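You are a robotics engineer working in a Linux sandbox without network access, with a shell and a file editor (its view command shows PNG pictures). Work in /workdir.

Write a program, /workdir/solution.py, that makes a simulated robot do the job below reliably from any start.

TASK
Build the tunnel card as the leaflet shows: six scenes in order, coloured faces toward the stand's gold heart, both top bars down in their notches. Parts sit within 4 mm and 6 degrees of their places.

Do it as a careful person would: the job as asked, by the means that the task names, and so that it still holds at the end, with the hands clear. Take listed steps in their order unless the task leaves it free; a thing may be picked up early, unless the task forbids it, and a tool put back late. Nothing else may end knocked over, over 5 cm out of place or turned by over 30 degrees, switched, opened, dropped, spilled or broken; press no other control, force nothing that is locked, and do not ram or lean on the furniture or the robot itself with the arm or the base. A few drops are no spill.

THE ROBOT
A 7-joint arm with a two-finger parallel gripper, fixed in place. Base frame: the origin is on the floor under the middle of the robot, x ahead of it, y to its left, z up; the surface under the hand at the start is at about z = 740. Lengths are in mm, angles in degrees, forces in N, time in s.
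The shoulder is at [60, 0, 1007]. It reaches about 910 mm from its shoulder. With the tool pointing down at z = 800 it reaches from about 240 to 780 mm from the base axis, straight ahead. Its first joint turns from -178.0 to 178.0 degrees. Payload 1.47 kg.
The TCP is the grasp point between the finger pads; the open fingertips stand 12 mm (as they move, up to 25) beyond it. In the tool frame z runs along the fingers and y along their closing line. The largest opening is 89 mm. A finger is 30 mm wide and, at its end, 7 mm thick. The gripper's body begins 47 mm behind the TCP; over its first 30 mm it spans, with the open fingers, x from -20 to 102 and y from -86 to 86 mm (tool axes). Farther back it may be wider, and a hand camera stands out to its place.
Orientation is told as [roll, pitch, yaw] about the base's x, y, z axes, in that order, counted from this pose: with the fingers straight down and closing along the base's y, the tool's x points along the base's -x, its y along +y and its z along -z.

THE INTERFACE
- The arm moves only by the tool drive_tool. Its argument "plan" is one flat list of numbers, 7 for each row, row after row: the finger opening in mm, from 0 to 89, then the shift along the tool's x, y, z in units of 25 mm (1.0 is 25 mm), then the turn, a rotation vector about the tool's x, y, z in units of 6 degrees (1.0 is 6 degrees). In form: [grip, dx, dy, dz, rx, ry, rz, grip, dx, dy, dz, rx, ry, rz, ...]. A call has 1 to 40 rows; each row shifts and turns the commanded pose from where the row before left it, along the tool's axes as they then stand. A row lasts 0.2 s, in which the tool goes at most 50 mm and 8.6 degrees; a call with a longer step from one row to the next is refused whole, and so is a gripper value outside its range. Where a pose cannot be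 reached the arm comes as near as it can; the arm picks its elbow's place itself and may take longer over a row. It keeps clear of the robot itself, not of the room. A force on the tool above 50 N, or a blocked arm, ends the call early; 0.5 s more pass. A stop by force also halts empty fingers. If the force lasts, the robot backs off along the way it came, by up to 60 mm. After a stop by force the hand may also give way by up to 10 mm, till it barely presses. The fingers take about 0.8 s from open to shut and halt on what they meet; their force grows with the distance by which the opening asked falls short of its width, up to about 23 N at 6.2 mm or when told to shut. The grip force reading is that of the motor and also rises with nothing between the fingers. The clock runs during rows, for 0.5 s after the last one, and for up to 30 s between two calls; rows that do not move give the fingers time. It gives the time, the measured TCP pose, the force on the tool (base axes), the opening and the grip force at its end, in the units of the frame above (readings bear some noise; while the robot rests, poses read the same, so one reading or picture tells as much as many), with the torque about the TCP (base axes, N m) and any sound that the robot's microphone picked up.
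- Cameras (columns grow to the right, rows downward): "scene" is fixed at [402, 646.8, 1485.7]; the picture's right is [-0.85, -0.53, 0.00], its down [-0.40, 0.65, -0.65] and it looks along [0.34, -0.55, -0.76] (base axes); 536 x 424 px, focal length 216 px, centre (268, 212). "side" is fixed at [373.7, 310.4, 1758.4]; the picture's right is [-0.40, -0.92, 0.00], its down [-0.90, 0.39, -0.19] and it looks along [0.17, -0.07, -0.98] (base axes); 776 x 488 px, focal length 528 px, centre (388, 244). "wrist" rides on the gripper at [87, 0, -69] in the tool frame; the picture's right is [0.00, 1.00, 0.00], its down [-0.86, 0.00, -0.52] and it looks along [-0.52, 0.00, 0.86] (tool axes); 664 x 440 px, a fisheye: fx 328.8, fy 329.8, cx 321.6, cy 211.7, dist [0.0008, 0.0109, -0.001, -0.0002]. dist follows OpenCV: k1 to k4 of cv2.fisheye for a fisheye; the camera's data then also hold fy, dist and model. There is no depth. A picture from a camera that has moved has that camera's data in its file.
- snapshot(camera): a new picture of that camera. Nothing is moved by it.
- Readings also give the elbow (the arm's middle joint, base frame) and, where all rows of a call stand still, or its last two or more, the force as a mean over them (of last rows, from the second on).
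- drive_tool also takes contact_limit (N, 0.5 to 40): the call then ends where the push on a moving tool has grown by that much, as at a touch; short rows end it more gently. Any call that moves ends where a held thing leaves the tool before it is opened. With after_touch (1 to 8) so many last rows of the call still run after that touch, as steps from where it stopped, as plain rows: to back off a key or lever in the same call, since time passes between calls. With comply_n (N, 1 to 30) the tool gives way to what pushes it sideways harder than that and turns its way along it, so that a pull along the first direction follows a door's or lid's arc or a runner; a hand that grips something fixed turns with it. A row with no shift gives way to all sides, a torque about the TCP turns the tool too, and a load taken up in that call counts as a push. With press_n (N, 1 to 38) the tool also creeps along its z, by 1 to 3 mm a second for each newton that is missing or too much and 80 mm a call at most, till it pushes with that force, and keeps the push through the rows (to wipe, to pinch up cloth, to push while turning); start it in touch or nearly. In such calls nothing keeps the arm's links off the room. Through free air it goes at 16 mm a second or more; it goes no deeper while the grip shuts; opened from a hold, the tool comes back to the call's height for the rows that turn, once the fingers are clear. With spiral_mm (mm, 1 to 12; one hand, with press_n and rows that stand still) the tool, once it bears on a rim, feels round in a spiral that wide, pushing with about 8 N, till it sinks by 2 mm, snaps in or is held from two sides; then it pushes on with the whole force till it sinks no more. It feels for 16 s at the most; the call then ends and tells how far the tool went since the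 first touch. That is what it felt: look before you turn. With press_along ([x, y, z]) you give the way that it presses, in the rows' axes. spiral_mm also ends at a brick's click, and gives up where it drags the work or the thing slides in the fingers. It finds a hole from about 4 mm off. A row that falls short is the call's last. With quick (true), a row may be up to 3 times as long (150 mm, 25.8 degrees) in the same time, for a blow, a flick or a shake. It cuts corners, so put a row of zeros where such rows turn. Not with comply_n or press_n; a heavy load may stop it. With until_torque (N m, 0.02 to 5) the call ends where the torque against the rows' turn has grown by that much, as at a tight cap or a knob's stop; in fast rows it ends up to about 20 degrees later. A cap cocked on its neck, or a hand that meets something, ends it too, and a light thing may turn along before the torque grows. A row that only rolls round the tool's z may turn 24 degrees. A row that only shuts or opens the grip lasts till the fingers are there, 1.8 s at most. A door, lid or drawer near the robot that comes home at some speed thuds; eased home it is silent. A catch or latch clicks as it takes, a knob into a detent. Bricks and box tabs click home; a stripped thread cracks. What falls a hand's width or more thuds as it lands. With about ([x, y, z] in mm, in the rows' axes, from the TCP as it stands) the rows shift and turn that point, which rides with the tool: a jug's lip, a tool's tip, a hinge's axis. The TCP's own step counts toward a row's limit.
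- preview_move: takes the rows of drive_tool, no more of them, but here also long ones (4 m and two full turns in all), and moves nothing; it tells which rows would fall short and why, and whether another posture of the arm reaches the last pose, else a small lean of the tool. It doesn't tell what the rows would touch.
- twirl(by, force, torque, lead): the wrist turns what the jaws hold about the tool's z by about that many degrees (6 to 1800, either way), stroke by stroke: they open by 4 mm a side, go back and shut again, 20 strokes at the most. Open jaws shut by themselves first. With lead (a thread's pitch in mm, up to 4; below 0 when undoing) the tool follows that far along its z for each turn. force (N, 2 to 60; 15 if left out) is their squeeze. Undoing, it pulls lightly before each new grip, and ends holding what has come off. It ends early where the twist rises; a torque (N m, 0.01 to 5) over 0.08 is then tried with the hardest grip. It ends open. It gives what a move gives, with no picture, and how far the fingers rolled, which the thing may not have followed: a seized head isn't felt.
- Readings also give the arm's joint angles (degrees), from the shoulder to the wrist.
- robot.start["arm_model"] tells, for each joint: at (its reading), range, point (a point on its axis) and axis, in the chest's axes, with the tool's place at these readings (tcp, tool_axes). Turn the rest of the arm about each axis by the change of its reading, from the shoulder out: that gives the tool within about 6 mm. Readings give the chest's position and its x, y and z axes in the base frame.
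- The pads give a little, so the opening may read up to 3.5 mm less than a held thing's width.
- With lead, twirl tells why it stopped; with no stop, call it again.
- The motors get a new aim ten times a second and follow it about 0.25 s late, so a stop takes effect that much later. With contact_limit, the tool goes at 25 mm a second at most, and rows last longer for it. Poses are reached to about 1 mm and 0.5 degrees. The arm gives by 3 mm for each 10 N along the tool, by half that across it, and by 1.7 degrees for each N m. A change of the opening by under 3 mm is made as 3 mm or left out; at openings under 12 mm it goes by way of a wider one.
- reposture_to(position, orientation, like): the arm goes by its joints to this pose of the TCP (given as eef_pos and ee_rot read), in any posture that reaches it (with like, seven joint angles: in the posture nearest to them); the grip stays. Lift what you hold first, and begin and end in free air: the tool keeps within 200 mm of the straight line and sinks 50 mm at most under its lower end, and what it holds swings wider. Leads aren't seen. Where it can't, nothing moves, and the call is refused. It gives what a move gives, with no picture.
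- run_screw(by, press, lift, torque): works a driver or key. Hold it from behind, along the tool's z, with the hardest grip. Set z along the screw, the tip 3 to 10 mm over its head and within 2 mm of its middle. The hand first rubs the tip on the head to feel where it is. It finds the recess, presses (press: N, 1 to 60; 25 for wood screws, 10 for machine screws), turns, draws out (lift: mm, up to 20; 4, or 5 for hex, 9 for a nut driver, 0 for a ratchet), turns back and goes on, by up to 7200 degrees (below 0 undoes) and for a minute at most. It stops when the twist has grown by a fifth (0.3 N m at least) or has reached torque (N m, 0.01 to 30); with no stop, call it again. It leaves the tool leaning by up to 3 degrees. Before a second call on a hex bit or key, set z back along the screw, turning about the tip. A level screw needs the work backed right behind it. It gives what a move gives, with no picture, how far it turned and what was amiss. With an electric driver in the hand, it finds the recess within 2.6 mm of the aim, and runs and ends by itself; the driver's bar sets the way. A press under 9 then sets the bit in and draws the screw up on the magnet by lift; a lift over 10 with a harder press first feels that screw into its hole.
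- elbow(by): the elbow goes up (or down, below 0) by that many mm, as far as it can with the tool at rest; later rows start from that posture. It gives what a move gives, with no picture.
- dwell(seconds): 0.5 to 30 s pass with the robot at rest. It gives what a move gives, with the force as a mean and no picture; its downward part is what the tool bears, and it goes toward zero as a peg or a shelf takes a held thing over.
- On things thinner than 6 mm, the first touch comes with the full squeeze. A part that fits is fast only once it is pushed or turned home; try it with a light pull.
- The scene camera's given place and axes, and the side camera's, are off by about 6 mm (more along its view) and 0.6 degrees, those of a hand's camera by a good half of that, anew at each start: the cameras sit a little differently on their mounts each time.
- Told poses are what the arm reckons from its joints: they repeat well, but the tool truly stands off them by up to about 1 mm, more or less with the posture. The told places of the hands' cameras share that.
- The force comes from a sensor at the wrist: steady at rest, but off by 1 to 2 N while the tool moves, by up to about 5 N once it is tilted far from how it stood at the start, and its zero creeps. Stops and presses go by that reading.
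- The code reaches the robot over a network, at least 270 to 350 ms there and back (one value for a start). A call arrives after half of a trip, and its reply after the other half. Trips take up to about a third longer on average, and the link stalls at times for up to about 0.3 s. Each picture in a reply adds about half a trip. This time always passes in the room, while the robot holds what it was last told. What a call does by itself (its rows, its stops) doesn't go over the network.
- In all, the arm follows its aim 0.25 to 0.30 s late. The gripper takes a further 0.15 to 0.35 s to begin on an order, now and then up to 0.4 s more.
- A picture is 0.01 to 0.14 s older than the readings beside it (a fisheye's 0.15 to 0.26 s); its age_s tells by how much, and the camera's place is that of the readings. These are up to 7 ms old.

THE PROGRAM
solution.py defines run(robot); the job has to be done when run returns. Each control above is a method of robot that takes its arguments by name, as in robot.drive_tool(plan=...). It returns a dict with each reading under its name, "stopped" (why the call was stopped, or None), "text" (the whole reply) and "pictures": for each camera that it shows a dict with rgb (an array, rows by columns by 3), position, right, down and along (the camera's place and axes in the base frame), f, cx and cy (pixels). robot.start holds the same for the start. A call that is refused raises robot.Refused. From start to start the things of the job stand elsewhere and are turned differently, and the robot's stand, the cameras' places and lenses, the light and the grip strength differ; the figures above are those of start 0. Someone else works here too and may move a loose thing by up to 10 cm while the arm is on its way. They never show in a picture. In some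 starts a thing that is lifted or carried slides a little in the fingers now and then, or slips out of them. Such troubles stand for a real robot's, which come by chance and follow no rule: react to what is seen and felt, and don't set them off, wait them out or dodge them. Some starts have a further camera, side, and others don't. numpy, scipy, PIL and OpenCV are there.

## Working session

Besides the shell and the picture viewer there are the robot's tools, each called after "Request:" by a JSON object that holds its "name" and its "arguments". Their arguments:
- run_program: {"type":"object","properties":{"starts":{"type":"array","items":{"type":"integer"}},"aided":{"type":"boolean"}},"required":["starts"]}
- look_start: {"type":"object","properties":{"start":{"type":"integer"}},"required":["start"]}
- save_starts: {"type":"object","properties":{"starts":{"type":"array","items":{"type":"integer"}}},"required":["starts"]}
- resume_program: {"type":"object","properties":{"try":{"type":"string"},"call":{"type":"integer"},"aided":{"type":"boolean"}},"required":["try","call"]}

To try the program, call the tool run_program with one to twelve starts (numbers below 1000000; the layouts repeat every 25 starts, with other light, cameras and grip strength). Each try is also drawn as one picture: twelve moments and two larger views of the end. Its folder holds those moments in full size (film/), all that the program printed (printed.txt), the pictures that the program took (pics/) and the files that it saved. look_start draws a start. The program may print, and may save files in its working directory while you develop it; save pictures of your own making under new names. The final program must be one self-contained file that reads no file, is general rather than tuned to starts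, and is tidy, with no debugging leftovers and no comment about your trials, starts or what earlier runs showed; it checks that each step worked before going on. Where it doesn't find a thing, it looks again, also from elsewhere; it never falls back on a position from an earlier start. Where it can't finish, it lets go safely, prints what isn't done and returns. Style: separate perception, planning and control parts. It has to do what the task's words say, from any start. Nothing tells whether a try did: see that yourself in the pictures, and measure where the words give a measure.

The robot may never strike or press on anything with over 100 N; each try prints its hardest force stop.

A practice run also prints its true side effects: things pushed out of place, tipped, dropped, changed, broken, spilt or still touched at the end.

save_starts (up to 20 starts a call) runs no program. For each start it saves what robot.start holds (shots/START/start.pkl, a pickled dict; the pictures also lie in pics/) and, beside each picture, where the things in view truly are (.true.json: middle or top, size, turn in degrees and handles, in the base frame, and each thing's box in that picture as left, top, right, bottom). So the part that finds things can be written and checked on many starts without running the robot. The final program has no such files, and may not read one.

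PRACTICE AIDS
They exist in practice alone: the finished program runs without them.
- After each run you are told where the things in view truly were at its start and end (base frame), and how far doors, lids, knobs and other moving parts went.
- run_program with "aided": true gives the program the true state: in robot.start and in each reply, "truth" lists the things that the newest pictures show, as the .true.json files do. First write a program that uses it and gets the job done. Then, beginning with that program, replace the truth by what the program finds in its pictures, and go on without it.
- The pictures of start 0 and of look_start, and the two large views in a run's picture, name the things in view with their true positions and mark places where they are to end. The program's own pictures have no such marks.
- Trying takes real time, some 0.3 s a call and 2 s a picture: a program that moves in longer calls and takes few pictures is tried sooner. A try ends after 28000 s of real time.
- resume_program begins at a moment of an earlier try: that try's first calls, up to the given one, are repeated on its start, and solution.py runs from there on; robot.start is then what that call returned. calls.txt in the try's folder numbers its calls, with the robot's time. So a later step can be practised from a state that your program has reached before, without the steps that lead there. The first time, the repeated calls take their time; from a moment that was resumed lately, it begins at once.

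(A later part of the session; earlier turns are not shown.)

```bash
cd /workdir && sed -n 1330,1846p solution.py
```

```text
        self._read(self.robot.dwell(seconds=seconds))

    def reposture(self, pose):
        """Goes to a pose by the joints, elbow up."""
        angles = Rotation.from_matrix((pose @ TOOL_DOWN)[:3, :3]).as_euler("xyz", degrees=True)
        self._read(self.robot.reposture_to(position=pose[:3, 3].tolist(), orientation=angles.tolist(),
                                           like=self.kinematics.elbow_up(pose).tolist()))
        self.aim = self.pose

    def is_twisted(self):
        """Whether the elbow has swung out into the room, or the wrist has turned over, on the way."""
        return abs(self.joints[2]) > 22 or abs(self.joints[4]) > 110

    def picture(self):
        """A picture taken at rest; the tool's pose is read from it, so that the two match."""
        self.rest(0.5)
        shot = self.robot.snapshot(camera="wrist")["pictures"]["wrist"]
        picture = Picture(shot, self.mount, (finger_shape(self.width) + GRIPPER_BODY).placed(self.pose))
        self.pose = picture.told @ self.tool_in_camera
        return picture


class Hand:
    """Moves the tool among the things, with or without a part in its fingers."""

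    def __init__(self, arm, planner):
        self.arm, self.planner = arm, planner
        self.part = None          # the part that is held
        self.hold = None          # its pose in the tool frame
        self.grip = None

    def load(self):
        shape = hand_shape(self.arm.width)
        return shape if self.part is None else shape + self.part.shape.placed(self.hold)

    def picture(self):
        """A picture in which what is held counts as part of the hand; it also shows how a bar hangs by now."""
        picture = self.arm.picture()
        if self.part is not None:
            if not self.part.is_card and suits_seat(self.grip):
                self.hold = inv(self.arm.pose) @ fit_held_bar(picture, self.part, self.arm.pose @ self.hold)
            picture.hand += self.part.shape.placed(self.arm.pose @ self.hold)
        return picture

    def check_hold(self, stop=None):
        """Tells whether the part has moved in the fingers, and raises a setback if it is gone."""
        if self.part is not None and (self.arm.width < SHUT or "left the tool" in (stop or "")):
            self.arm.rest(1.5)
            if self.arm.width < SHUT:
                self.part = None
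                raise Setback("it slipped out of the fingers")
            return True
        return False

    def feel(self, *waypoints, step=2.0, contact_limit=7):
        """Goes on until a touch, too light to push the board along, and tells whether there was one."""
        stop = self.arm.move(*waypoints, step=step, contact_limit=contact_limit)
        if self.check_hold(stop):
            return self.feel(*waypoints[-1:], step=step, contact_limit=contact_limit)
        return stop is not None

    def move(self, *waypoints, step=25.0, **options):
        stop = self.arm.move(*waypoints, step=step, **options)
        if self.check_hold(stop):
            raise Setback("it moved in the fingers")
        if stop:
            raise Setback("the hand was held up on its way")

    def untwist(self):
        """Lets a twisted arm find its plain posture again, well above the things and with an empty hand."""
        if self.part is None and self.arm.is_twisted():
            heights = (self.planner.above_all(self.arm.aim, self.load(), gap) for gap in (70, 50, 30, 15))
            free = next((pose for pose in heights if self.planner.in_reach(pose)), None)
            if free is not None:
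                self.arm.move(free, step=25)
                with suppress(self.arm.robot.Refused):
                    self.arm.reposture(free)

    def route_to(self, goal):
        """The way up and over everything to above a pose; None if the arm cannot follow it."""
        self.untwist()
        route = self.planner.route(self.arm.aim, goal, self.load())
        return route if self.arm.reaches(*route, goal) else None

    def travel(self, goal, route=None):
        route = route or self.route_to(goal)
        if route is None:
            raise Setback("the way is out of reach")
        if difference(self.arm.aim, route[0])[0] > 1:
            self.move(route[0])
        self.move(*route[1:])
        if difference(route[-1], goal)[0] > 1:
            self.untwist()
            self.move(goal, step=5, contact_limit=8)

    def look(self, spot, heading, lean, distance):
        """A picture of a spot in a list, which is empty if no such view can be reached."""
        view = self.planner.viewpoint(spot, heading, np.array(lean, float), distance, self.load())
        route = None if view is None else self.route_to(view)
        if route is None:
            return []
        self.travel(view, route)
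        return [self.picture()]

    def grasp(self, part, transfer):
        grip, pick = transfer.grip, transfer.pick
        before = backed_off(pick, grip.depth + 12)
        self.arm.set_opening(grip.opening)
        self.travel(before)
        self.arm.settle(before)
        if not is_clasp(grip):
            self.feel(pick, step=4)
        elif self.feel(backed_off(pick, 4), backed_off(pick, -2.5), contact_limit=3):
            # The fingertips have found what the bar lies on; they come forward as they shut.
            self.move(backed_off(self.arm.aim, fingertip(grip.width) - fingertip(grip.opening) + 0.3), step=3)
        short = carry(inv(self.arm.pose), pick[:3, 3])
        if short[2] > 0.4 * grip.depth:
            self.move(before, step=8)
            raise Setback("the fingers met something before they were round it")
        self.arm.set_opening(0)
        self.arm.rest(0.5)
        too_wide = self.arm.width > grip.width + (1.0 if part.is_card else 2.5) and not is_scoop(grip)
        if too_wide or self.arm.width < max(SHUT, grip.width - 3):
            self.withdraw(grip.opening, grip.depth + 12)
            raise Setback("the fingers did not get hold of it alone")
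        self.part, self.grip, self.hold = part, grip, shift(short[0], 0, short[2]) @ inv(grip.in_part)

    def lift(self, way_out):
        """Draws the part out gently, first by these shifts and then upward, and raises it over everything."""
        if way_out:
            self.feel(*[shift(*way) @ self.arm.aim for way in way_out], step=4)
        top = self.planner.above_all(self.arm.aim, self.load(), 15)
        self.move(raised(self.arm.aim, 25), step=8)
        self.move(max(top, self.arm.aim, key=lambda pose: pose[2, 3]), step=20)
        if abs(self.arm.width - self.grip.width) > 3:
            raise Setback("it sits askew in the fingers")

    def slide(self, poses, clearance):
        """Sets the shut fingertips down at the first pose, and draws them on at a clearance above what they met."""
        self.arm.set_opening(0)
        self.travel(raised(poses[0], 20))
        self.feel(raised(poses[0], -10), contact_limit=3)
        height = (self.arm.pose - poses[0])[2, 3] + clearance
        self.feel(*[raised(pose, height) for pose in poses], step=6)
        self.move(raised(self.arm.aim, 25), step=8)

    def withdraw(self, opening, distance):
        self.arm.set_opening(opening)
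        self.arm.rest(0.5)
        self.move(backed_off(self.arm.aim, distance), step=8)

    def let_go(self):
        part, self.part = self.part, None
        part.pose = self.arm.pose @ self.hold
        self.withdraw(self.grip.width + RELEASE_PLAY, self.grip.depth + 20)


class Builder:
    """Does the job step by step, and checks each step."""

    def __init__(self, robot):
        self.robot, self.scene, self.arm = robot, Scene(), Arm(robot)
        self.planner = Planner(self.scene, self.arm.kinematics)
        self.hand = Hand(self.arm, self.planner)
        self.corner_offset = None     # how the held card's corner showed when it was gripped
        self.search_pictures = []     # those of the last search
        self.failed = []              # tool poses that were tried on a fallen part
        self.dragged_from = None      # where it lay before it was last slid along
        self.put_backs = 0            # how often the part in work was put back after a slide
        self.dead_ends = 0            # and how often no way to go on with it was found

    # ---- Looking

    def find_board(self):
        pictures = [Picture(shot) for shot in self.robot.start["pictures"].values()]
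        for direction in (30, 0, 60, -30):
            if find_board(pictures)[0] <= 25:
                break
            self.arm.reposture(turn(z=direction) @ tool_at((420, 0, 1150), 130))
            pictures += [self.hand.picture(), Picture(self.robot.snapshot(camera="scene")["pictures"]["scene"])]
        error, pose = find_board(pictures)
        if error > 60:
            raise Setback("the board with the kit is not seen")
        self.scene.set_board(pose)

    def overview(self, *offsets):
        """Pictures from high up, at these offsets along the board."""
        pictures = []
        for offset in offsets:
            spot = carry(self.scene.board.pose, (20, offset, 20))
            pictures += self.hand.look(spot, bearing(spot) + 125, -15 * self.scene.board.pose[:2, 0], 320)
        return pictures

    def views_of_stand(self):
        stand = self.scene.stand.pose
        return [picture for heading, lean in ((90, (0, 0)), (90, (0, -28)), (0, (-28, 0)), (0, (0, 0)), (-90, (0, 0)))
                for picture in self.hand.look(carry(stand, (0, 0, 20)), bearing(stand[:3, 3]) + heading, lean, 160)]

    def survey(self):
        """Finds the board, the stand and the cards, and calibrates the hand camera on them."""
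        scene = self.scene
        self.find_board()
        scene.lay_out()
        scene.stand.pose = scene.board.pose
        self.arm.reposture(tool_at(carry(scene.board.pose, (-60, 0, 330)), bearing(scene.board.pose[:3, 3]) + 125))
        self.arm.set_opening(0)
        wide = self.overview(0, -200, 200)
        fit = search_stand(scene, wide)
        if fit is None:
            raise Setback("the stand is not seen")
        scene.set_stand(fit.pose)
        close = self.views_of_stand()
        self.arm.mount = calibrate(scene, wide + close)
        fits = [track_stand(scene, [picture], scene.stand.pose) for picture in close + wide[:1]]
        if not all(is_sound(fit) and difference(fit.pose, scene.stand.pose)[0] < 1.5 for fit in fits):
            raise Setback("the views of the stand do not agree")
        if not shows_heart(scene, wide + close, scene.stand.pose):
            scene.set_stand(scene.stand.pose @ turn(z=180))
            if not shows_heart(scene, wide + close, scene.stand.pose):
                raise Setback("the stand's heart is not seen")
        scene.lay_out()
        identify_cards(scene, wide)

    def find_stand(self):
        if not any(update_stand(self.scene, self.overview(offset)) for offset in (0, -120, 120)):
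            raise Setback("the stand is not seen")

    def confirm(self, part):
        """Looks at a part that is expected upright, and tells whether it is there."""
        if part.pose is None or angle_between(part.pose[:3, 1], Z) > 10:
            return False
        pictures = []
        for lean in (22, 38 if part.is_card else -22):
            spot = carry(part.pose, (0, part.half[1] / 3, 0))
            front = part.pose[:2, 2] * -np.sign(part.pose[:2, 2] @ spot[:2])
            heading = (bearing(front) + 180 - bearing(spot)) % 180 - 90 + bearing(spot)
            pictures += self.hand.look(spot, heading, lean * front, part.half[1] + 95)
            update_stand(self.scene, pictures[-1:])
            if part.seated and lean == 22:
                continue
            fit = fit_standing(self.scene, part, pictures)
            if is_sound(fit, doubt=1.5):
                part.pose = fit.pose
                return True
        return False

    def views_around(self, spot, offset):
        headings = bearing(spot) + offset + np.array([-105, -10, 105])
        views = [(heading, turn(z=heading)[:2, 0] * 15) for heading in headings]
        views.append((bearing(spot) + offset + 90, -unit(spot[:2]) * 35))
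        return [picture for heading, lean in views for picture in self.hand.look(spot, heading, lean, 170)]

    def search(self, part):
        """Finds a part that may lie or lean anywhere."""
        believed, part.pose, part.seated, part.verified = part.pose, None, False, False
        wide = self.search_pictures = self.overview(200, 0, -200)
        update_board(self.scene, wide)
        update_stand(self.scene, wide)
        # What does not show from above may be hidden among the cards in the racks or in the stand.
        hideouts = [carry(self.scene.board.pose, (RACK_SLOTS[1], y, 50)) for y in RACKS]
        for spot in [find_roughly(self.scene, part, wide), *hideouts, carry(self.scene.stand.pose, (0, 0, 70))]:
            for offset in (0, 35, -35):
                if spot is None:
                    break
                close = self.views_around(spot, offset)
                fit = fit_anyhow(self.scene, part, close)
                if is_sound(fit, hits=60) or is_sound(fit, hits=250, misses=0.3):
                    part.pose, self.search_pictures = fit.pose, wide + close
                    return
                spot = None if fit is None else fit.pose[:3, 3]
        part.pose = believed
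        self.dead_ends += 1
        raise Setback("it is not seen well enough")

    def locate(self, part):
        """Finds a part, and notes whether it is in its seat."""
        if not self.confirm(part):
            self.search(part)
        part.seated = part.verified = self.is_home(part)
        if part.seated:
            part.pose = self.scene.stand.pose @ part.seat

    def is_home(self, part):
        return any(distance < 3 and angle < 4.5
                   for distance, angle in (difference(part.pose, seat.pose) for seat in seats(self.scene, part)))

    def see_corner(self, picture):
        """The held card's pose as believed, and where its outer corner is seen and expected."""
        card, pose = self.hand.part, self.arm.pose @ self.hand.hold
        expected = picture.project(carry(pose, outer_corner(picture, card, pose)))
        return pose, find_held_corner(picture, card, pose), expected

    def note_corner(self, hidden):
        """Notes how a card just gripped shows in the picture, to tell later whether it has slid."""
        self.corner_offset = None
        if self.hand.part.is_card and not is_scoop(self.hand.grip) and not hidden:
            _, seen, expected = self.see_corner(self.hand.picture())
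            if seen is not None and abs(seen[1] - expected[1]) < 12:
                self.corner_offset = seen - expected

    def held_pose(self, picture, spread):
        """The held card's pose as a picture shows it, and by how many pixels that differs from the belief."""
        pose, seen, expected = self.see_corner(picture)
        if seen is None:
            return pose, 0.0
        pivot = carry(inv(self.hand.hold), (0, 0, 15))
        return (fit_held(picture, self.hand.part, pose, seen - self.corner_offset, spread, pivot),
                abs((seen - self.corner_offset - expected)[1]))

    def has_slid_far(self):
        if self.corner_offset is None:
            return False
        pose, moved = self.held_pose(self.hand.picture(), SINKING_SPREAD)
        return moved > 2.2 and not 0 < (self.arm.pose @ self.hand.hold - pose)[2, 3] < 12

    # ---- Handling

    def choose_transfer(self, part, away_from=None):
        """The best transfer that the arm can make and that has not failed before; None if there is none."""
        self.hand.untwist()
        planned = TransferPlanner(self.planner, part, away_from=away_from).transfers(straightened(part))
        untried = (transfer for transfer in planned if not self.has_failed(transfer.pick))
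        for transfer in islice(untried, 25):
            hand = hand_shape(transfer.grip.opening)
            before = backed_off(transfer.pick, transfer.grip.depth + 12)
            goal = transfer.place.pose @ transfer.grip.in_part
            load = hand + part.shape.placed(inv(transfer.grip.in_part))
            if self.arm.reaches(*self.planner.route(self.arm.aim, before, hand), before, transfer.pick,
                                *self.planner.route(transfer.pick, goal, load), goal):
                return transfer
        return None

    def has_failed(self, pose):
        return any(max(difference(pose, other)) < 12 for other in self.failed)

    def hover_over_rest(self, place):
        """Brings the held part over a rest, and gives the rest as it is by then: the board may have moved."""
        hand, rest = self.hand, inv(self.scene.board.pose) @ place.pose
        hand.travel(self.planner.route(self.arm.aim, place.pose @ inv(hand.hold), hand.load())[-1])
        update_board(self.scene, [hand.picture()])
        place = place._replace(pose=self.scene.board.pose @ rest)
        hand.travel(raised(place.pose @ inv(hand.hold), place.fitting.hover))
        return place

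    def hover_over_seat(self, place, height):
        """Brings the held part over its seat, and gives the seat as it is by then: the stand may have moved."""
        hand, scene = self.hand, self.scene
        seat, seen = inv(scene.stand.pose) @ place.pose, False
        for _ in range(8):
            stand = scene.stand.pose
            hover = raised(stand @ seat @ inv(hand.hold), height)
            low = norm((self.arm.aim - hover)[:2, 3]) < 8 and difference(self.arm.aim, hover)[1] < 4
            if low:
                hand.move(hover, step=5, contact_limit=8)
            else:
                hand.travel(self.planner.route(self.arm.aim, hover, hand.load())[-1])
            picture = hand.picture()
            if self.corner_offset is not None:
                hand.hold = inv(self.arm.pose) @ self.held_pose(picture, HELD_SPREAD)[0]
            if not update_stand(scene, [picture]) and not seen:
                self.find_stand()
                seen = True
            elif low and difference(stand, scene.stand.pose)[0] < 4:
                return place._replace(pose=scene.stand.pose @ seat)
        raise Setback("the stand does not keep still")

    def put(self, part, place):
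        """Lowers the held part into a place and lets go once it is in."""
        fitting, is_seat = place.fitting, place.fitting in (GROOVE, NOTCHES)
        hover, heights = fitting.hover, []
        for along, across in fitting.offsets:
            if is_seat:
                place = self.hover_over_seat(place, hover)
            elif not heights:
                place = self.hover_over_rest(place)
            goal = place.pose @ shift(along, 0, across) @ inv(self.hand.hold)
            self.arm.settle(raised(goal, hover))
            touched = self.hand.feel(raised(goal, fitting.stop))
            heights.append((self.arm.pose - goal)[2, 3])
            is_in = not touched or heights[-1] < max(fitting.depth - 6, max(heights) - 0.65 * fitting.depth)
            # A bar that has sunk in the fingers comes to rest early, at whatever offset.
            has_sunk = fitting is NOTCHES and len(heights) == len(fitting.offsets) and heights[-1] < min(heights) + 1.5
            if is_in or has_sunk:
                self.hand.let_go()
                part.pose, part.seated = place.pose, is_seat
                return
            # A part that has sunk in the fingers may be in already, and has to come out before it is shifted.
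            hover = max(hover, min(heights) + fitting.depth + 5)
            self.hand.move(raised(self.arm.aim, max(hover - heights[-1], 10)), step=8)
        # A touch above the rim shows that the part hangs lower than believed.
        sunk = max(max(heights) - fitting.depth, 0)
        self.hand.hold = inv(self.arm.pose) @ raised(self.arm.pose @ self.hand.hold, -sunk)
        raise Setback("it does not go into its place")

    def carry_out(self, part, transfer):
        origin, way_out = part.pose, unhooking(self.scene, part) or tipping(self.scene, part, transfer)
        self.failed.append(transfer.pick)
        self.hand.grasp(part, transfer)
        if suits_seat(transfer.grip):
            self.failed.pop()
        self.note_corner(hidden=part.seated or part.boxes.gap(self.scene.stand.boxes) < 0)
        part.pose, part.seated = None, False
        try:
            self.hand.lift(way_out)
            if self.put_backs < MOST_PUT_BACKS and not way_out and self.has_slid_far():
                self.put_backs += 1
                self.hand.feel(raised(transfer.pick, -5), step=3)
                self.hand.let_go()
                raise Setback("it slid in the fingers and was put back")
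        except Setback:
            part.pose = origin if self.hand.part is None else None
            raise
        self.put(part, transfer.place)

    def free_hand(self):
        """Puts down what the hand still holds, as gently as it can."""
        part = self.hand.part
        if part is None:
            return
        try:
            grip = self.hand.grip._replace(in_part=inv(self.hand.hold))
            best = TransferPlanner(self.planner, part).best_place(grip, self.arm.aim)
            if best is not None:
                self.put(part, best[1])
        except Setback:
            pass
        if self.hand.part is not None:
            self.hand.feel(raised(self.arm.aim, self.scene.level - self.arm.aim[2, 3]), step=4)
            self.hand.let_go()

    def clear_way_to(self, part):
        """Puts a waiting part out of the way of a fallen one, and tells whether there was one to move."""
        blocker = find_blocker(self.planner, part)
        if blocker is None:
            return False
        self.locate(blocker)
        transfer = self.choose_transfer(blocker, away_from=part)
        if transfer is not None:
            self.carry_out(blocker, transfer)
            self.locate(blocker)
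        return transfer is not None

    def drag(self, part):
        """Slides a part that offers no grip toward where it will."""
        if self.dragged_from is not None and difference(self.dragged_from, part.pose)[0] < 3:
            self.dead_ends += 1
        untried = (drag for drag in drags(self.planner, part) if not self.has_failed(drag.poses[0]))
        for poses, clearance in islice(untried, 25):
            before = raised(poses[0], 20)
            if self.arm.reaches(*self.planner.route(self.arm.aim, before, hand_shape(0)), *poses):
                self.failed.append(poses[0])
                self.dragged_from, part.pose = part.pose, None
                self.hand.slide(poses, clearance)
                return
        self.dead_ends += 1
        raise Setback("no way to take it is found")

    def advance(self, part):
        """Looks where the part is, and takes the next step toward its seat unless it is there."""
        self.free_hand()
        self.search_pictures = []
        found = self.attempt(part.name, self.locate, part)
        # A part that has gone astray may have taken others with it.
        for other in misplaced(self.scene, self.search_pictures):
            if other is not part:
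                self.locate(other)
        if part.seated or not found:
            return
        transfer = self.choose_transfer(part)
        if transfer is not None:
            self.carry_out(part, transfer)
        elif not self.clear_way_to(part):
            self.drag(part)

    # ---- The job

    def attempt(self, subject, step, *arguments):
        """Runs a step, and tells whether it went without a setback."""
        try:
            step(*arguments)
            return True
        except (Setback, self.robot.Refused) as setback:
            print(f"{subject}: {setback}")
            return False

    def install(self, part):
        """Works on a part until it is seen in its seat; tells whether it is."""
        self.failed, self.dragged_from, self.put_backs, self.dead_ends = [], None, 0, 0
        for _ in range(MOST_STEPS):
            self.attempt(part.name, self.advance, part)
            if part.verified or self.dead_ends >= MOST_DEAD_ENDS:
                break
        return part.verified

    def build(self):
        if any(self.attempt("survey", self.survey) for _ in range(3)):
            # The later rounds are for a part that has been knocked out of its seat again.
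            for part in self.scene.cards + 2 * self.scene.parts:
                if not (part.verified or self.install(part)):
                    break

    def finish(self):
        """Leaves the hand empty and clear of the work."""
        self.attempt("letting go", self.free_hand)
        if self.scene.stand.pose is not None:
            self.attempt("leaving", self.overview, 0)


def run(robot):
    builder = Builder(robot)
    for phase in (builder.build, builder.finish):
        try:
            phase()
        except Exception as error:
            print(f"Stopped early: {error!r}")
    missing = [part.name for part in builder.scene.parts if not part.verified]
    print("Not in its seat: " + ", ".join(missing) if missing else "The tunnel card is built.")
```

```bash
cd /workdir && cat mk.sh && printf '\n\n' >> src/4_planning.py && ./mk.sh && grep -n -B5 -A1 '^# Control' solution.py && cp solution.py dev/final_candidate.py
```

```text
#!/bin/sh
# usage: mk.sh [extra dev files]; without arguments the plain program
cd /workdir; cat src/[0-9]_*.py "$@" > solution.py; python -m py_compile solution.py && wc -l solution.py; rm -rf __pycache__
1848 solution.py
1256-                if len(poses) >= least:
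1257-                    yield Drag(poses, part.half[2] / 2 if depth > 0 else -1.0)
1258-
1259-
1260-# ======================================================================================
1261:# Control
1262-# ======================================================================================
```

Request:
{"name": "run_program", "arguments": {"starts": [172,173,174,175,176,177,178,179,180,181,182,183]}}

```text
start 172: the program ran to its end; ended at 640 s after 389 calls; force stops 0; side effects: none; picture: runs/045_start172/film.png
truly, at the start (base frame, mm): sky scene card middle [509.0, 115.0, 801.0], turned -90.0 degrees; mountain scene card middle [463.0, 565.0, 801.0], turned -90.0 degrees; forest scene card middle [554.0, 115.0, 801.0], turned -90.0 degrees; cottage scene card middle [554.0, 565.0, 801.0], turned -90.0 degrees; garden scene card middle [464.0, 115.0, 801.0], turned -90.0 degrees; window scene card middle [505.0, 565.0, 802.0], turned -90.0 degrees; notched top bar middle [387.0, 428.0, 765.0], turned 0.0 degrees; notched top bar middle [387.0, 252.0, 765.0], turned 0.0 degrees
truly, at the end (base frame, mm): sky scene card middle [587.0, 341.0, 823.0], turned -90.0 degrees; mountain scene card middle [565.0, 341.0, 823.0], turned -90.0 degrees; forest scene card middle [543.0, 340.0, 823.0], turned -90.0 degrees; cottage scene card middle [521.0, 340.0, 823.0], turned -90.0 degrees; garden scene card middle [499.0, 341.0, 823.0], turned -90.0 degrees; window scene card middle [477.0, 340.0, 823.0], turned -90.0 degrees; notched top bar middle [532.0, 386.0, 873.0], turned -89.0 degrees; notched top bar middle [532.0, 295.0, 873.0], turned -90.0 degrees; grooved card stand middle [532.0, 340.0, 775.0], turned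 -90.0 degrees; teal work board middle [472.0, 340.0, 752.0], turned -90.0 degrees
The tunnel card is built.

start 173: the program ran to its end; ended at 625 s after 375 calls; force stops 0; side effects: none; picture: runs/045_start173/film.png
truly, at the start (base frame, mm): sky scene card middle [559.0, -35.0, 801.0], turned -90.0 degrees; mountain scene card middle [514.0, 415.0, 801.0], turned -90.0 degrees; forest scene card middle [604.0, -35.0, 801.0], turned -90.0 degrees; cottage scene card middle [604.0, 415.0, 801.0], turned -90.0 degrees; garden scene card middle [514.0, -35.0, 801.0], turned -90.0 degrees; window scene card middle [555.0, 415.0, 802.0], turned -90.0 degrees; notched top bar middle [437.0, 278.0, 765.0], turned 0.0 degrees; notched top bar middle [437.0, 102.0, 765.0], turned 0.0 degrees; teal work board middle [522.0, 190.0, 752.0], turned -90.0 degrees; grooved card stand middle [582.0, 190.0, 775.0], turned -90.0 degrees
truly, at the end (base frame, mm): sky scene card middle [637.0, 191.0, 823.0], turned -90.0 degrees; mountain scene card middle [615.0, 190.0, 823.0], turned -90.0 degrees; forest scene card middle [593.0, 191.0, 823.0], turned -90.0 degrees; cottage scene card middle [571.0, 189.0, 823.0], turned -90.0 degrees; garden scene card middle [549.0, 190.0, 823.0], turned -90.0 degrees; window scene card middle [527.0, 189.0, 823.0], turned -90.0 degrees; notched top bar middle [582.0, 235.0, 873.0], turned -89.0 degrees; notched top bar middle [582.0, 145.0, 873.0], turned -89.0 degrees; grooved card stand middle [582.0, 190.0, 775.0], turned -90.0 degrees; teal work board middle [522.0, 190.0, 752.0], turned -90.0 degrees; tunnel card leaflet middle [823.0, 104.0, 873.0], turned -89.0 degrees
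The tunnel card is built.

start 174: the program ran to its end; ended at 666 s after 392 calls; force stops 0; side effects: none; picture: runs/045_start174/film.png
truly, at the start (base frame, mm): sky scene card middle [559.0, 65.0, 801.0], turned -90.0 degrees; mountain scene card middle [513.0, 515.0, 801.0], turned -90.0 degrees; forest scene card middle [604.0, 65.0, 801.0], turned -90.0 degrees; cottage scene card middle [604.0, 515.0, 801.0], turned -90.0 degrees; garden scene card middle [514.0, 65.0, 801.0], turned -90.0 degrees; window scene card middle [555.0, 515.0, 802.0], turned -90.0 degrees; notched top bar middle [437.0, 378.0, 765.0], turned 0.0 degrees; notched top bar middle [437.0, 202.0, 765.0], turned 0.0 degrees; teal work board middle [522.0, 290.0, 752.0], turned -90.0 degrees
truly, at the end (base frame, mm): sky scene card middle [637.0, 290.0, 823.0], turned -90.0 degrees; mountain scene card middle [615.0, 290.0, 823.0], turned -90.0 degrees; forest scene card middle [593.0, 290.0, 823.0], turned -90.0 degrees; cottage scene card middle [571.0, 290.0, 823.0], turned -90.0 degrees; garden scene card middle [549.0, 290.0, 823.0], turned -90.0 degrees; window scene card middle [527.0, 290.0, 823.0], turned -90.0 degrees; notched top bar middle [582.0, 335.0, 873.0], turned -89.0 degrees; notched top bar middle [582.0, 245.0, 873.0], turned -90.0 degrees; grooved card stand middle [582.0, 290.0, 775.0], turned -90.0 degrees; teal work board middle [522.0, 290.0, 752.0], turned -90.0 degrees; tunnel card leaflet middle [819.0, 173.0, 873.0], turned -93.0 degrees
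The tunnel card is built.

start 175: the program ran to its end; ended at 763 s after 439 calls; force stops 0; side effects: none; picture: runs/045_start175/film.png
truly, at the start (base frame, mm): sky scene card middle [609.0, 65.0, 801.0], turned -90.0 degrees; mountain scene card middle [563.0, 515.0, 801.0], turned -90.0 degrees; forest scene card middle [654.0, 65.0, 801.0], turned -90.0 degrees; cottage scene card middle [654.0, 515.0, 801.0], turned -90.0 degrees; garden scene card middle [564.0, 65.0, 801.0], turned -90.0 degrees; window scene card middle [605.0, 515.0, 802.0], turned -90.0 degrees; notched top bar middle [487.0, 378.0, 765.0], turned 0.0 degrees; notched top bar middle [487.0, 202.0, 765.0], turned 0.0 degrees
truly, at the end (base frame, mm): sky scene card middle [687.0, 291.0, 823.0], turned -90.0 degrees; mountain scene card middle [665.0, 291.0, 823.0], turned -90.0 degrees; forest scene card middle [643.0, 290.0, 823.0], turned -90.0 degrees; cottage scene card middle [621.0, 290.0, 823.0], turned -90.0 degrees; garden scene card middle [599.0, 290.0, 823.0], turned -90.0 degrees; window scene card middle [577.0, 289.0, 823.0], turned -90.0 degrees; notched top bar middle [632.0, 335.0, 873.0], turned -89.0 degrees; notched top bar middle [631.0, 245.0, 873.0], turned -89.0 degrees; grooved card stand middle [632.0, 290.0, 775.0], turned -90.0 degrees; teal work board middle [572.0, 290.0, 752.0], turned -90.0 degrees
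mountain card: the hand was held up on its way
cottage card: it slid in the fingers and was put back
cottage card: it slipped out of the fingers
The tunnel card is built.

start 176: the program ran to its end; ended at 641 s after 387 calls; force stops 0; side effects: none; picture: runs/045_start176/film.png
truly, at the start (base frame, mm): sky scene card middle [609.0, 65.0, 801.0], turned -90.0 degrees; mountain scene card middle [563.0, 515.0, 801.0], turned -90.0 degrees; forest scene card middle [654.0, 65.0, 801.0], turned -90.0 degrees; cottage scene card middle [654.0, 515.0, 801.0], turned -90.0 degrees; garden scene card middle [564.0, 65.0, 801.0], turned -90.0 degrees; window scene card middle [605.0, 515.0, 802.0], turned -90.0 degrees; notched top bar middle [487.0, 378.0, 765.0], turned 0.0 degrees; notched top bar middle [487.0, 202.0, 765.0], turned 0.0 degrees; teal work board middle [572.0, 290.0, 752.0], turned -90.0 degrees
truly, at the end (base frame, mm): sky scene card middle [687.0, 290.0, 823.0], turned -90.0 degrees; mountain scene card middle [665.0, 291.0, 823.0], turned -90.0 degrees; forest scene card middle [643.0, 290.0, 823.0], turned -90.0 degrees; cottage scene card middle [621.0, 290.0, 823.0], turned -90.0 degrees; garden scene card middle [599.0, 290.0, 823.0], turned -90.0 degrees; window scene card middle [577.0, 290.0, 823.0], turned -90.0 degrees; notched top bar middle [632.0, 335.0, 873.0], turned -90.0 degrees; notched top bar middle [632.0, 245.0, 873.0], turned -89.0 degrees; grooved card stand middle [632.0, 290.0, 775.0], turned -90.0 degrees; teal work board middle [572.0, 290.0, 752.0], turned -90.0 degrees
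The tunnel card is built.

start 177: the program ran to its end; ended at 648 s after 386 calls; force stops 0; side effects: none; picture: runs/045_start177/film.png
truly, at the start (base frame, mm): sky scene card middle [609.0, 65.0, 801.0], turned -90.0 degrees; mountain scene card middle [563.0, 515.0, 801.0], turned -90.0 degrees; forest scene card middle [654.0, 65.0, 801.0], turned -90.0 degrees; cottage scene card middle [654.0, 515.0, 801.0], turned -90.0 degrees; garden scene card middle [564.0, 65.0, 801.0], turned -90.0 degrees; window scene card middle [605.0, 515.0, 802.0], turned -90.0 degrees; notched top bar middle [487.0, 378.0, 765.0], turned 0.0 degrees; notched top bar middle [487.0, 202.0, 765.0], turned 0.0 degrees; teal work board middle [572.0, 290.0, 752.0], turned -90.0 degrees; grooved card stand middle [632.0, 290.0, 775.0], turned -90.0 degrees
truly, at the end (base frame, mm): sky scene card middle [687.0, 291.0, 823.0], turned -90.0 degrees; mountain scene card middle [665.0, 291.0, 823.0], turned -90.0 degrees; forest scene card middle [643.0, 290.0, 823.0], turned -90.0 degrees; cottage scene card middle [621.0, 291.0, 823.0], turned -90.0 degrees; garden scene card middle [599.0, 290.0, 823.0], turned -90.0 degrees; window scene card middle [577.0, 290.0, 823.0], turned -90.0 degrees; notched top bar middle [632.0, 336.0, 873.0], turned -90.0 degrees; notched top bar middle [632.0, 245.0, 873.0], turned -90.0 degrees; grooved card stand middle [632.0, 290.0, 775.0], turned -90.0 degrees; teal work board middle [572.0, 290.0, 752.0], turned -90.0 degrees; tunnel card leaflet middle [884.0, 324.0, 873.0], turned -88.0 degrees
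The tunnel card is built.

start 178: the program ran to its end; ended at 691 s after 411 calls; force stops 0; side effects: none; picture: runs/045_start178/film.png
truly, at the start (base frame, mm): sky scene card middle [609.0, 65.0, 801.0], turned -90.0 degrees; mountain scene card middle [564.0, 515.0, 801.0], turned -90.0 degrees; forest scene card middle [654.0, 65.0, 801.0], turned -90.0 degrees; cottage scene card middle [654.0, 515.0, 801.0], turned -90.0 degrees; garden scene card middle [564.0, 65.0, 801.0], turned -90.0 degrees; window scene card middle [605.0, 515.0, 802.0], turned -90.0 degrees; notched top bar middle [487.0, 378.0, 765.0], turned 0.0 degrees; notched top bar middle [487.0, 202.0, 765.0], turned 0.0 degrees
truly, at the end (base frame, mm): sky scene card middle [687.0, 290.0, 823.0], turned -90.0 degrees; mountain scene card middle [665.0, 290.0, 823.0], turned -90.0 degrees; forest scene card middle [643.0, 289.0, 823.0], turned -90.0 degrees; cottage scene card middle [621.0, 289.0, 823.0], turned -90.0 degrees; garden scene card middle [599.0, 289.0, 823.0], turned -90.0 degrees; window scene card middle [577.0, 289.0, 823.0], turned -90.0 degrees; notched top bar middle [632.0, 334.0, 873.0], turned -89.0 degrees; notched top bar middle [632.0, 244.0, 873.0], turned -89.0 degrees; grooved card stand middle [632.0, 289.0, 775.0], turned -90.0 degrees; teal work board middle [572.0, 290.0, 752.0], turned -90.0 degrees
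sky card: it slipped out of the fingers
garden card: it slipped out of the fingers
The tunnel card is built.

start 179: the program ran to its end; ended at 1147 s after 649 calls; force stops 0; side effects: none; picture: runs/045_start179/film.png
truly, at the start (base frame, mm): sky scene card middle [609.0, -35.0, 801.0], turned -90.0 degrees; mountain scene card middle [564.0, 415.0, 801.0], turned -90.0 degrees; forest scene card middle [654.0, -35.0, 801.0], turned -90.0 degrees; cottage scene card middle [654.0, 415.0, 801.0], turned -90.0 degrees; garden scene card middle [564.0, -35.0, 801.0], turned -90.0 degrees; window scene card middle [605.0, 415.0, 802.0], turned -90.0 degrees; notched top bar middle [487.0, 278.0, 765.0], turned 0.0 degrees; notched top bar middle [487.0, 102.0, 765.0], turned 0.0 degrees; teal work board middle [572.0, 190.0, 752.0], turned -90.0 degrees; grooved card stand middle [632.0, 190.0, 775.0], turned -90.0 degrees
truly, at the end (base frame, mm): sky scene card middle [687.0, 190.0, 823.0], turned -90.0 degrees; mountain scene card middle [665.0, 190.0, 823.0], turned -90.0 degrees; forest scene card middle [643.0, 190.0, 823.0], turned -90.0 degrees; cottage scene card middle [621.0, 190.0, 823.0], turned -90.0 degrees; garden scene card middle [599.0, 190.0, 823.0], turned -90.0 degrees; window scene card middle [577.0, 190.0, 823.0], turned -90.0 degrees; notched top bar middle [632.0, 235.0, 873.0], turned -90.0 degrees; notched top bar middle [632.0, 145.0, 873.0], turned 90.0 degrees; grooved card stand middle [632.0, 190.0, 775.0], turned -90.0 degrees; teal work board middle [572.0, 190.0, 752.0], turned -90.0 degrees; tunnel card leaflet middle [860.0, 230.0, 873.0], turned -91.0 degrees
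garden card: it slipped out of the fingers
right bar: it slipped out of the fingers
right bar: it slipped out of the fingers
The tunnel card is built.

start 180: the program ran to its end; ended at 626 s after 380 calls; force stops 0; side effects: none; picture: runs/045_start180/film.png
truly, at the start (base frame, mm): sky scene card middle [559.0, -35.0, 801.0], turned -90.0 degrees; mountain scene card middle [514.0, 415.0, 801.0], turned -90.0 degrees; forest scene card middle [604.0, -35.0, 801.0], turned -90.0 degrees; cottage scene card middle [604.0, 415.0, 801.0], turned -90.0 degrees; garden scene card middle [514.0, -35.0, 801.0], turned -90.0 degrees; window scene card middle [555.0, 415.0, 802.0], turned -90.0 degrees; notched top bar middle [437.0, 278.0, 765.0], turned 0.0 degrees; notched top bar middle [437.0, 102.0, 765.0], turned 0.0 degrees; teal work board middle [522.0, 190.0, 752.0], turned -90.0 degrees; grooved card stand middle [582.0, 190.0, 775.0], turned -90.0 degrees
truly, at the end (base frame, mm): sky scene card middle [637.0, 189.0, 823.0], turned -90.0 degrees; mountain scene card middle [615.0, 190.0, 823.0], turned -90.0 degrees; forest scene card middle [593.0, 189.0, 823.0], turned -90.0 degrees; cottage scene card middle [571.0, 189.0, 823.0], turned -90.0 degrees; garden scene card middle [549.0, 189.0, 823.0], turned -90.0 degrees; window scene card middle [527.0, 189.0, 823.0], turned -90.0 degrees; notched top bar middle [582.0, 234.0, 873.0], turned -90.0 degrees; notched top bar middle [582.0, 144.0, 873.0], turned -90.0 degrees; grooved card stand middle [582.0, 190.0, 775.0], turned -90.0 degrees; teal work board middle [522.0, 190.0, 752.0], turned -90.0 degrees; tunnel card leaflet middle [832.0, 219.0, 873.0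], turned -92.0 degrees
The tunnel card is built.

start 181: the program ran to its end; ended at 663 s after 397 calls; force stops 0; side effects: none; picture: runs/045_start181/film.png
truly, at the start (base frame, mm): sky scene card middle [609.0, -35.0, 801.0], turned -90.0 degrees; mountain scene card middle [564.0, 415.0, 801.0], turned -90.0 degrees; forest scene card middle [654.0, -35.0, 801.0], turned -90.0 degrees; cottage scene card middle [654.0, 415.0, 801.0], turned -90.0 degrees; garden scene card middle [564.0, -35.0, 801.0], turned -90.0 degrees; window scene card middle [605.0, 415.0, 802.0], turned -90.0 degrees; notched top bar middle [487.0, 278.0, 765.0], turned 0.0 degrees; notched top bar middle [487.0, 102.0, 765.0], turned 0.0 degrees; teal work board middle [572.0, 190.0, 752.0], turned -90.0 degrees; grooved card stand middle [632.0, 190.0, 775.0], turned -90.0 degrees
truly, at the end (base frame, mm): sky scene card middle [687.0, 190.0, 823.0], turned -90.0 degrees; mountain scene card middle [665.0, 191.0, 823.0], turned -90.0 degrees; forest scene card middle [643.0, 190.0, 823.0], turned -90.0 degrees; cottage scene card middle [621.0, 191.0, 823.0], turned -90.0 degrees; garden scene card middle [599.0, 190.0, 823.0], turned -90.0 degrees; window scene card middle [577.0, 191.0, 823.0], turned -90.0 degrees; notched top bar middle [632.0, 235.0, 873.0], turned -90.0 degrees; notched top bar middle [632.0, 145.0, 873.0], turned -90.0 degrees; grooved card stand middle [632.0, 190.0, 775.0], turned -90.0 degrees; teal work board middle [572.0, 190.0, 752.0], turned -90.0 degrees
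window card: it slid in the fingers and was put back
The tunnel card is built.

start 182: the program ran to its end; ended at 647 s after 374 calls; force stops 0; side effects: none; picture: runs/045_start182/film.png
truly, at the start (base frame, mm): sky scene card middle [609.0, -35.0, 801.0], turned -90.0 degrees; mountain scene card middle [564.0, 415.0, 801.0], turned -90.0 degrees; forest scene card middle [654.0, -35.0, 801.0], turned -90.0 degrees; cottage scene card middle [654.0, 415.0, 801.0], turned -90.0 degrees; garden scene card middle [564.0, -35.0, 801.0], turned -90.0 degrees; window scene card middle [605.0, 415.0, 802.0], turned -90.0 degrees; notched top bar middle [487.0, 278.0, 765.0], turned 0.0 degrees; notched top bar middle [487.0, 102.0, 765.0], turned 0.0 degrees; teal work board middle [572.0, 190.0, 752.0], turned -90.0 degrees; grooved card stand middle [632.0, 190.0, 775.0], turned -90.0 degrees
truly, at the end (base frame, mm): sky scene card middle [687.0, 190.0, 823.0], turned -90.0 degrees; mountain scene card middle [665.0, 190.0, 823.0], turned -90.0 degrees; forest scene card middle [643.0, 190.0, 823.0], turned -90.0 degrees; cottage scene card middle [621.0, 190.0, 823.0], turned -90.0 degrees; garden scene card middle [599.0, 189.0, 823.0], turned -90.0 degrees; window scene card middle [577.0, 190.0, 823.0], turned -90.0 degrees; notched top bar middle [632.0, 235.0, 873.0], turned -90.0 degrees; notched top bar middle [632.0, 145.0, 873.0], turned -90.0 degrees; grooved card stand middle [632.0, 190.0, 775.0], turned -90.0 degrees; teal work board middle [572.0, 190.0, 752.0], turned -90.0 degrees; tunnel card leaflet middle [881.0, 224.0, 873.0], turned -86.0 degrees
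The tunnel card is built.

start 183: the program ran to its end; ended at 1089 s after 626 calls; force stops 0; side effects: none; picture: runs/045_start183/film.png
truly, at the start (base frame, mm): sky scene card middle [609.0, 15.0, 801.0], turned -90.0 degrees; mountain scene card middle [564.0, 465.0, 801.0], turned -90.0 degrees; forest scene card middle [654.0, 15.0, 801.0], turned -90.0 degrees; cottage scene card middle [654.0, 465.0, 801.0], turned -90.0 degrees; garden scene card middle [564.0, 15.0, 801.0], turned -90.0 degrees; window scene card middle [605.0, 465.0, 802.0], turned -90.0 degrees; notched top bar middle [487.0, 328.0, 765.0], turned 0.0 degrees; notched top bar middle [487.0, 152.0, 765.0], turned 0.0 degrees; teal work board middle [572.0, 240.0, 752.0], turned -90.0 degrees; grooved card stand middle [632.0, 240.0, 775.0], turned -90.0 degrees
truly, at the end (base frame, mm): sky scene card middle [687.0, 240.0, 823.0], turned -90.0 degrees; mountain scene card middle [665.0, 241.0, 823.0], turned -90.0 degrees; forest scene card middle [643.0, 240.0, 823.0], turned -90.0 degrees; cottage scene card middle [621.0, 241.0, 823.0], turned -90.0 degrees; garden scene card middle [599.0, 240.0, 823.0], turned -90.0 degrees; window scene card middle [577.0, 240.0, 823.0], turned -90.0 degrees; notched top bar middle [632.0, 285.0, 873.0], turned -90.0 degrees; notched top bar middle [632.0, 195.0, 873.0], turned -90.0 degrees; grooved card stand middle [632.0, 240.0, 775.0], turned -90.0 degrees; teal work board middle [572.0, 240.0, 752.0], turned -90.0 degrees; tunnel card leaflet middle [878.0, 312.0, 873.0], turned -88.0 degrees
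right bar: it slipped out of the fingers
right bar: the fingers did not get hold of it alone
The tunnel card is built.
```

View /workdir/runs/045_start179/film.png

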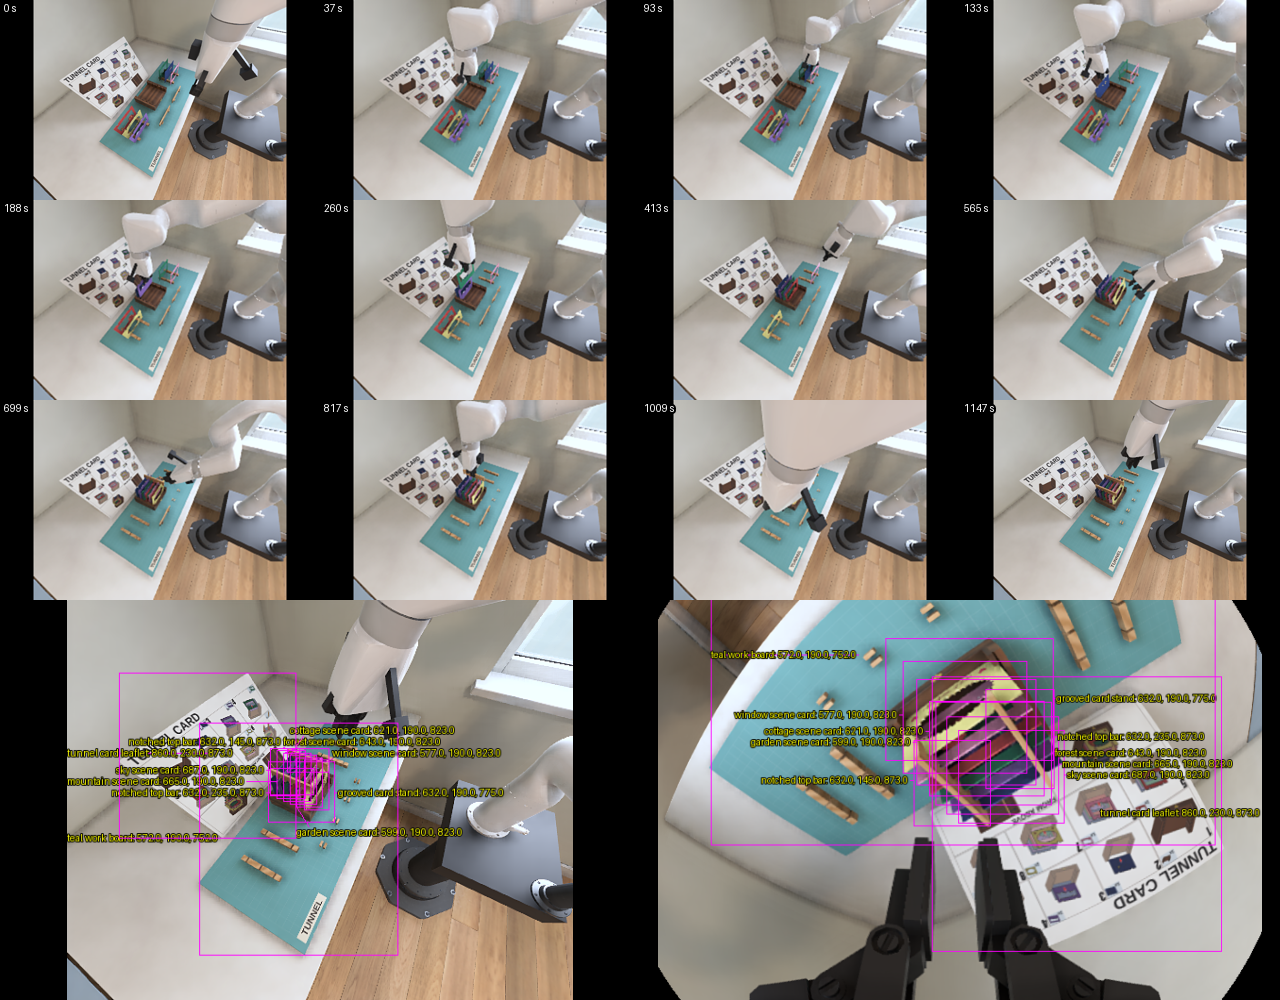

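View /workdir/runs/045_start175/film.png

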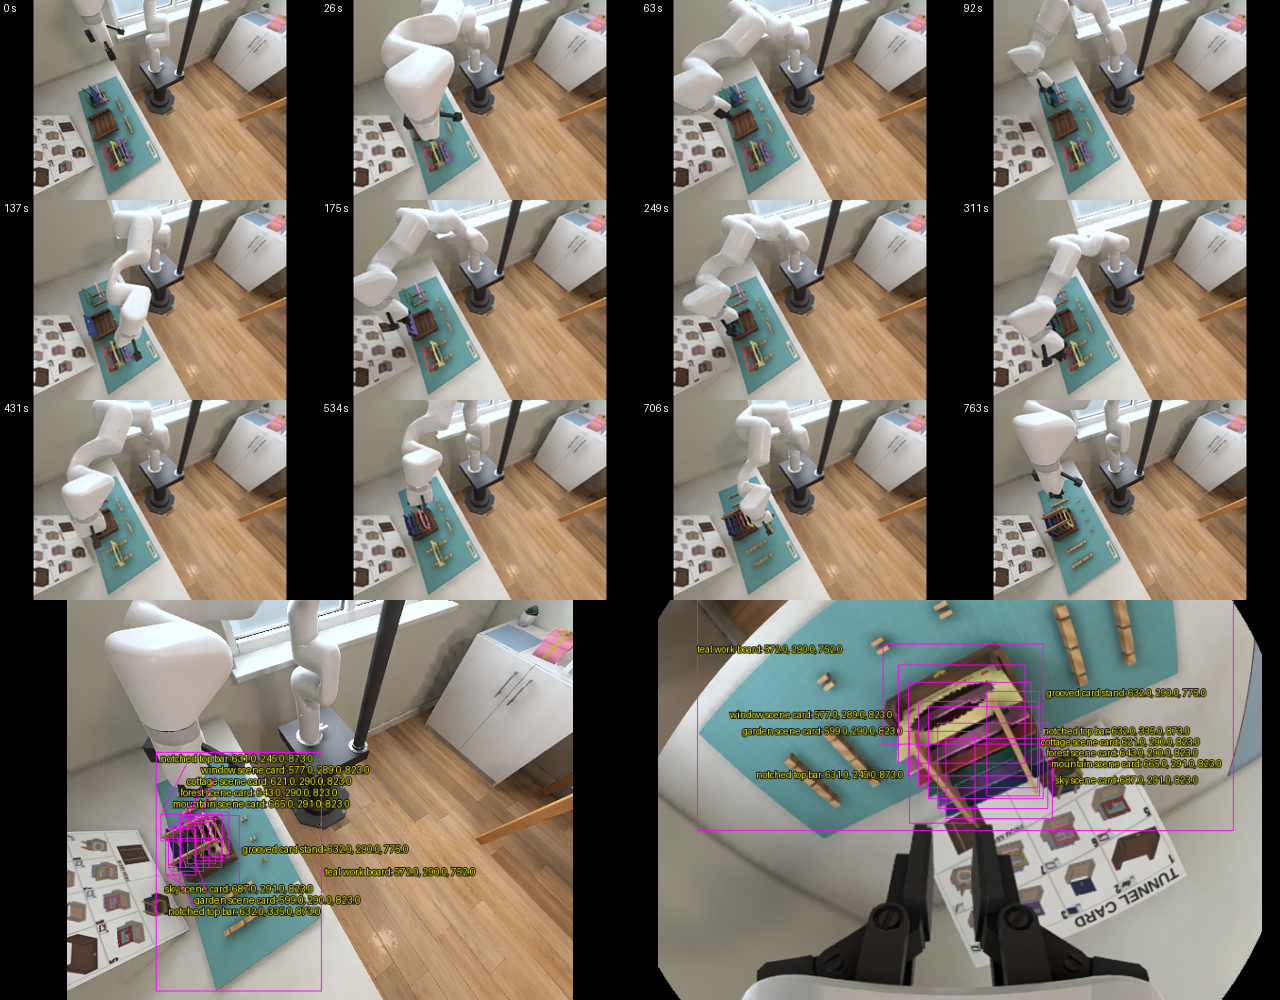

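```bash
cd /workdir && cmp solution.py dev/final_candidate.py && echo same; cat src/[0-9]_*.py | cmp - solution.py && echo "plain build"; ls runs/045_start175; cat runs/045_start175/printed.txt; sed -n 60,150p runs/045_start175/calls.txt | cut -c1-220
```

```text
same
plain build
calls.txt
film
film.png
pics
printed.txt
solution.py
mountain card: the hand was held up on its way
cottage card: it slid in the fingers and was put back
cottage card: it slipped out of the fingers
The tunnel card is built.
60 97.7 s drive_tool
61 100.8 s drive_tool
62 102.2 s dwell
63 102.6 s snapshot
64 106.8 s drive_tool
65 108.2 s dwell
66 108.6 s snapshot
67 115.0 s drive_tool
68 117.1 s drive_tool
69 118.5 s dwell
70 121.0 s drive_tool
71 121.4 s preview_move
72 122.7 s drive_tool
73 124.8 s drive_tool
74 126.2 s dwell
75 126.6 s snapshot
76 127.3 s preview_move
77 129.4 s drive_tool
78 130.8 s dwell
79 131.2 s snapshot
80 132.1 s preview_move
81 135.2 s drive_tool
82 136.6 s dwell
83 137.0 s snapshot
84 138.9 s preview_move
85 140.5 s drive_tool
86 140.9 s preview_move
87 143.0 s drive_tool
88 145.9 s drive_tool
89 147.2 s drive_tool
90 148.5 s drive_tool
91 151.8 s drive_tool
92 153.5 s drive_tool
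93 154.9 s dwell
94 156.3 s dwell
95 156.7 s snapshot
96 158.8 s drive_tool
97 161.1 s drive_tool
98 162.5 s dwell
99 162.9 s snapshot
100 163.5 s preview_move
101 164.9 s drive_tool
102 168.1 s drive_tool
103 169.4 s dwell
104 169.8 s snapshot
105 175.0 s drive_tool
106 176.5 s dwell
107 176.8 s snapshot
108 178.4 s drive_tool
109 179.7 s drive_tool
110 181.1 s drive_tool
111 182.3 s drive_tool
112 188.5 s drive_tool
113 190.9 s drive_tool
114 192.3 s dwell
115 194.8 s drive_tool
116 195.2 s preview_move
117 196.5 s drive_tool
118 198.7 s drive_tool
119 200.1 s dwell
120 200.5 s snapshot
121 201.3 s preview_move
122 204.4 s drive_tool
123 205.8 s dwell
124 206.2 s snapshot
125 207.3 s preview_move
126 208.6 s drive_tool
127 209.0 s preview_move
128 211.1 s drive_tool
129 213.9 s drive_tool
130 217.4 s drive_tool
131 219.2 s drive_tool
132 220.5 s dwell
133 221.9 s dwell
134 222.3 s snapshot
135 224.5 s drive_tool
136 226.8 s drive_tool
137 228.2 s dwell
138 228.6 s snapshot
139 229.1 s preview_move
140 230.4 s drive_tool
141 233.6 s drive_tool
142 234.9 s dwell
143 235.3 s snapshot
144 240.6 s drive_tool
145 241.9 s dwell
146 242.3 s snapshot
147 248.8 s drive_tool
148 250.3 s drive_tool
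149 251.7 s dwell
150 254.2 s drive_tool
```

```bash
cd /workdir && ls runs/045_start175/pics | grep png | tr '\n' ' ' | cut -c1-1200; echo; cat dev/t16.py; ls runs/045_start175/film
```

```text
000_scene.png 000_side.png 000_wrist.png 007_wrist.png 012_wrist.png 017_wrist.png 023_wrist.png 029_wrist.png 036_wrist.png 042_wrist.png 047_wrist.png 055_wrist.png 067_wrist.png 072_wrist.png 078_wrist.png 082_wrist.png 093_wrist.png 098_wrist.png 103_wrist.png 117_wrist.png 121_wrist.png 127_wrist.png 131_wrist.png 146_wrist.png 150_wrist.png 161_wrist.png 166_wrist.png 172_wrist.png 175_wrist.png 185_wrist.png 190_wrist.png 194_wrist.png 208_wrist.png 212_wrist.png 222_wrist.png 233_wrist.png 237_wrist.png 246_wrist.png 250_wrist.png 255_wrist.png 259_wrist.png 264_wrist.png 268_wrist.png 272_wrist.png 284_wrist.png 293_wrist.png 296_wrist.png 307_wrist.png 311_wrist.png 315_wrist.png 328_wrist.png 332_wrist.png 338_wrist.png 341_wrist.png 352_wrist.png 356_wrist.png 360_wrist.png 373_wrist.png 377_wrist.png 382_wrist.png 385_wrist.png 397_wrist.png 401_wrist.png 406_wrist.png 423_wrist.png 426_wrist.png 437_wrist.png 441_wrist.png 446_wrist.png 467_wrist.png 470_wrist.png 481_wrist.png 485_wrist.png 489_wrist.png 

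exec(open('load.py').read())
ims=[]
for f in sys.argv[2:]:
    p=loadq('../runs/%s/p%03d.pkl'%(sys.argv[1],int(f)))
    im=p.rgb[...,::-1].astype(np.uint8).copy(); cv2.putText(im,f,(5,25),0,0.9,(255,255,255),2); ims.append(im)
sheet(ims,3,sc=0.8)
00_0s.png
01_26s.png
02_63s.png
03_92s.png
04_137s.png
05_175s.png
06_249s.png
07_311s.png
08_431s.png
09_534s.png
10_706s.png
11_763s.png
```

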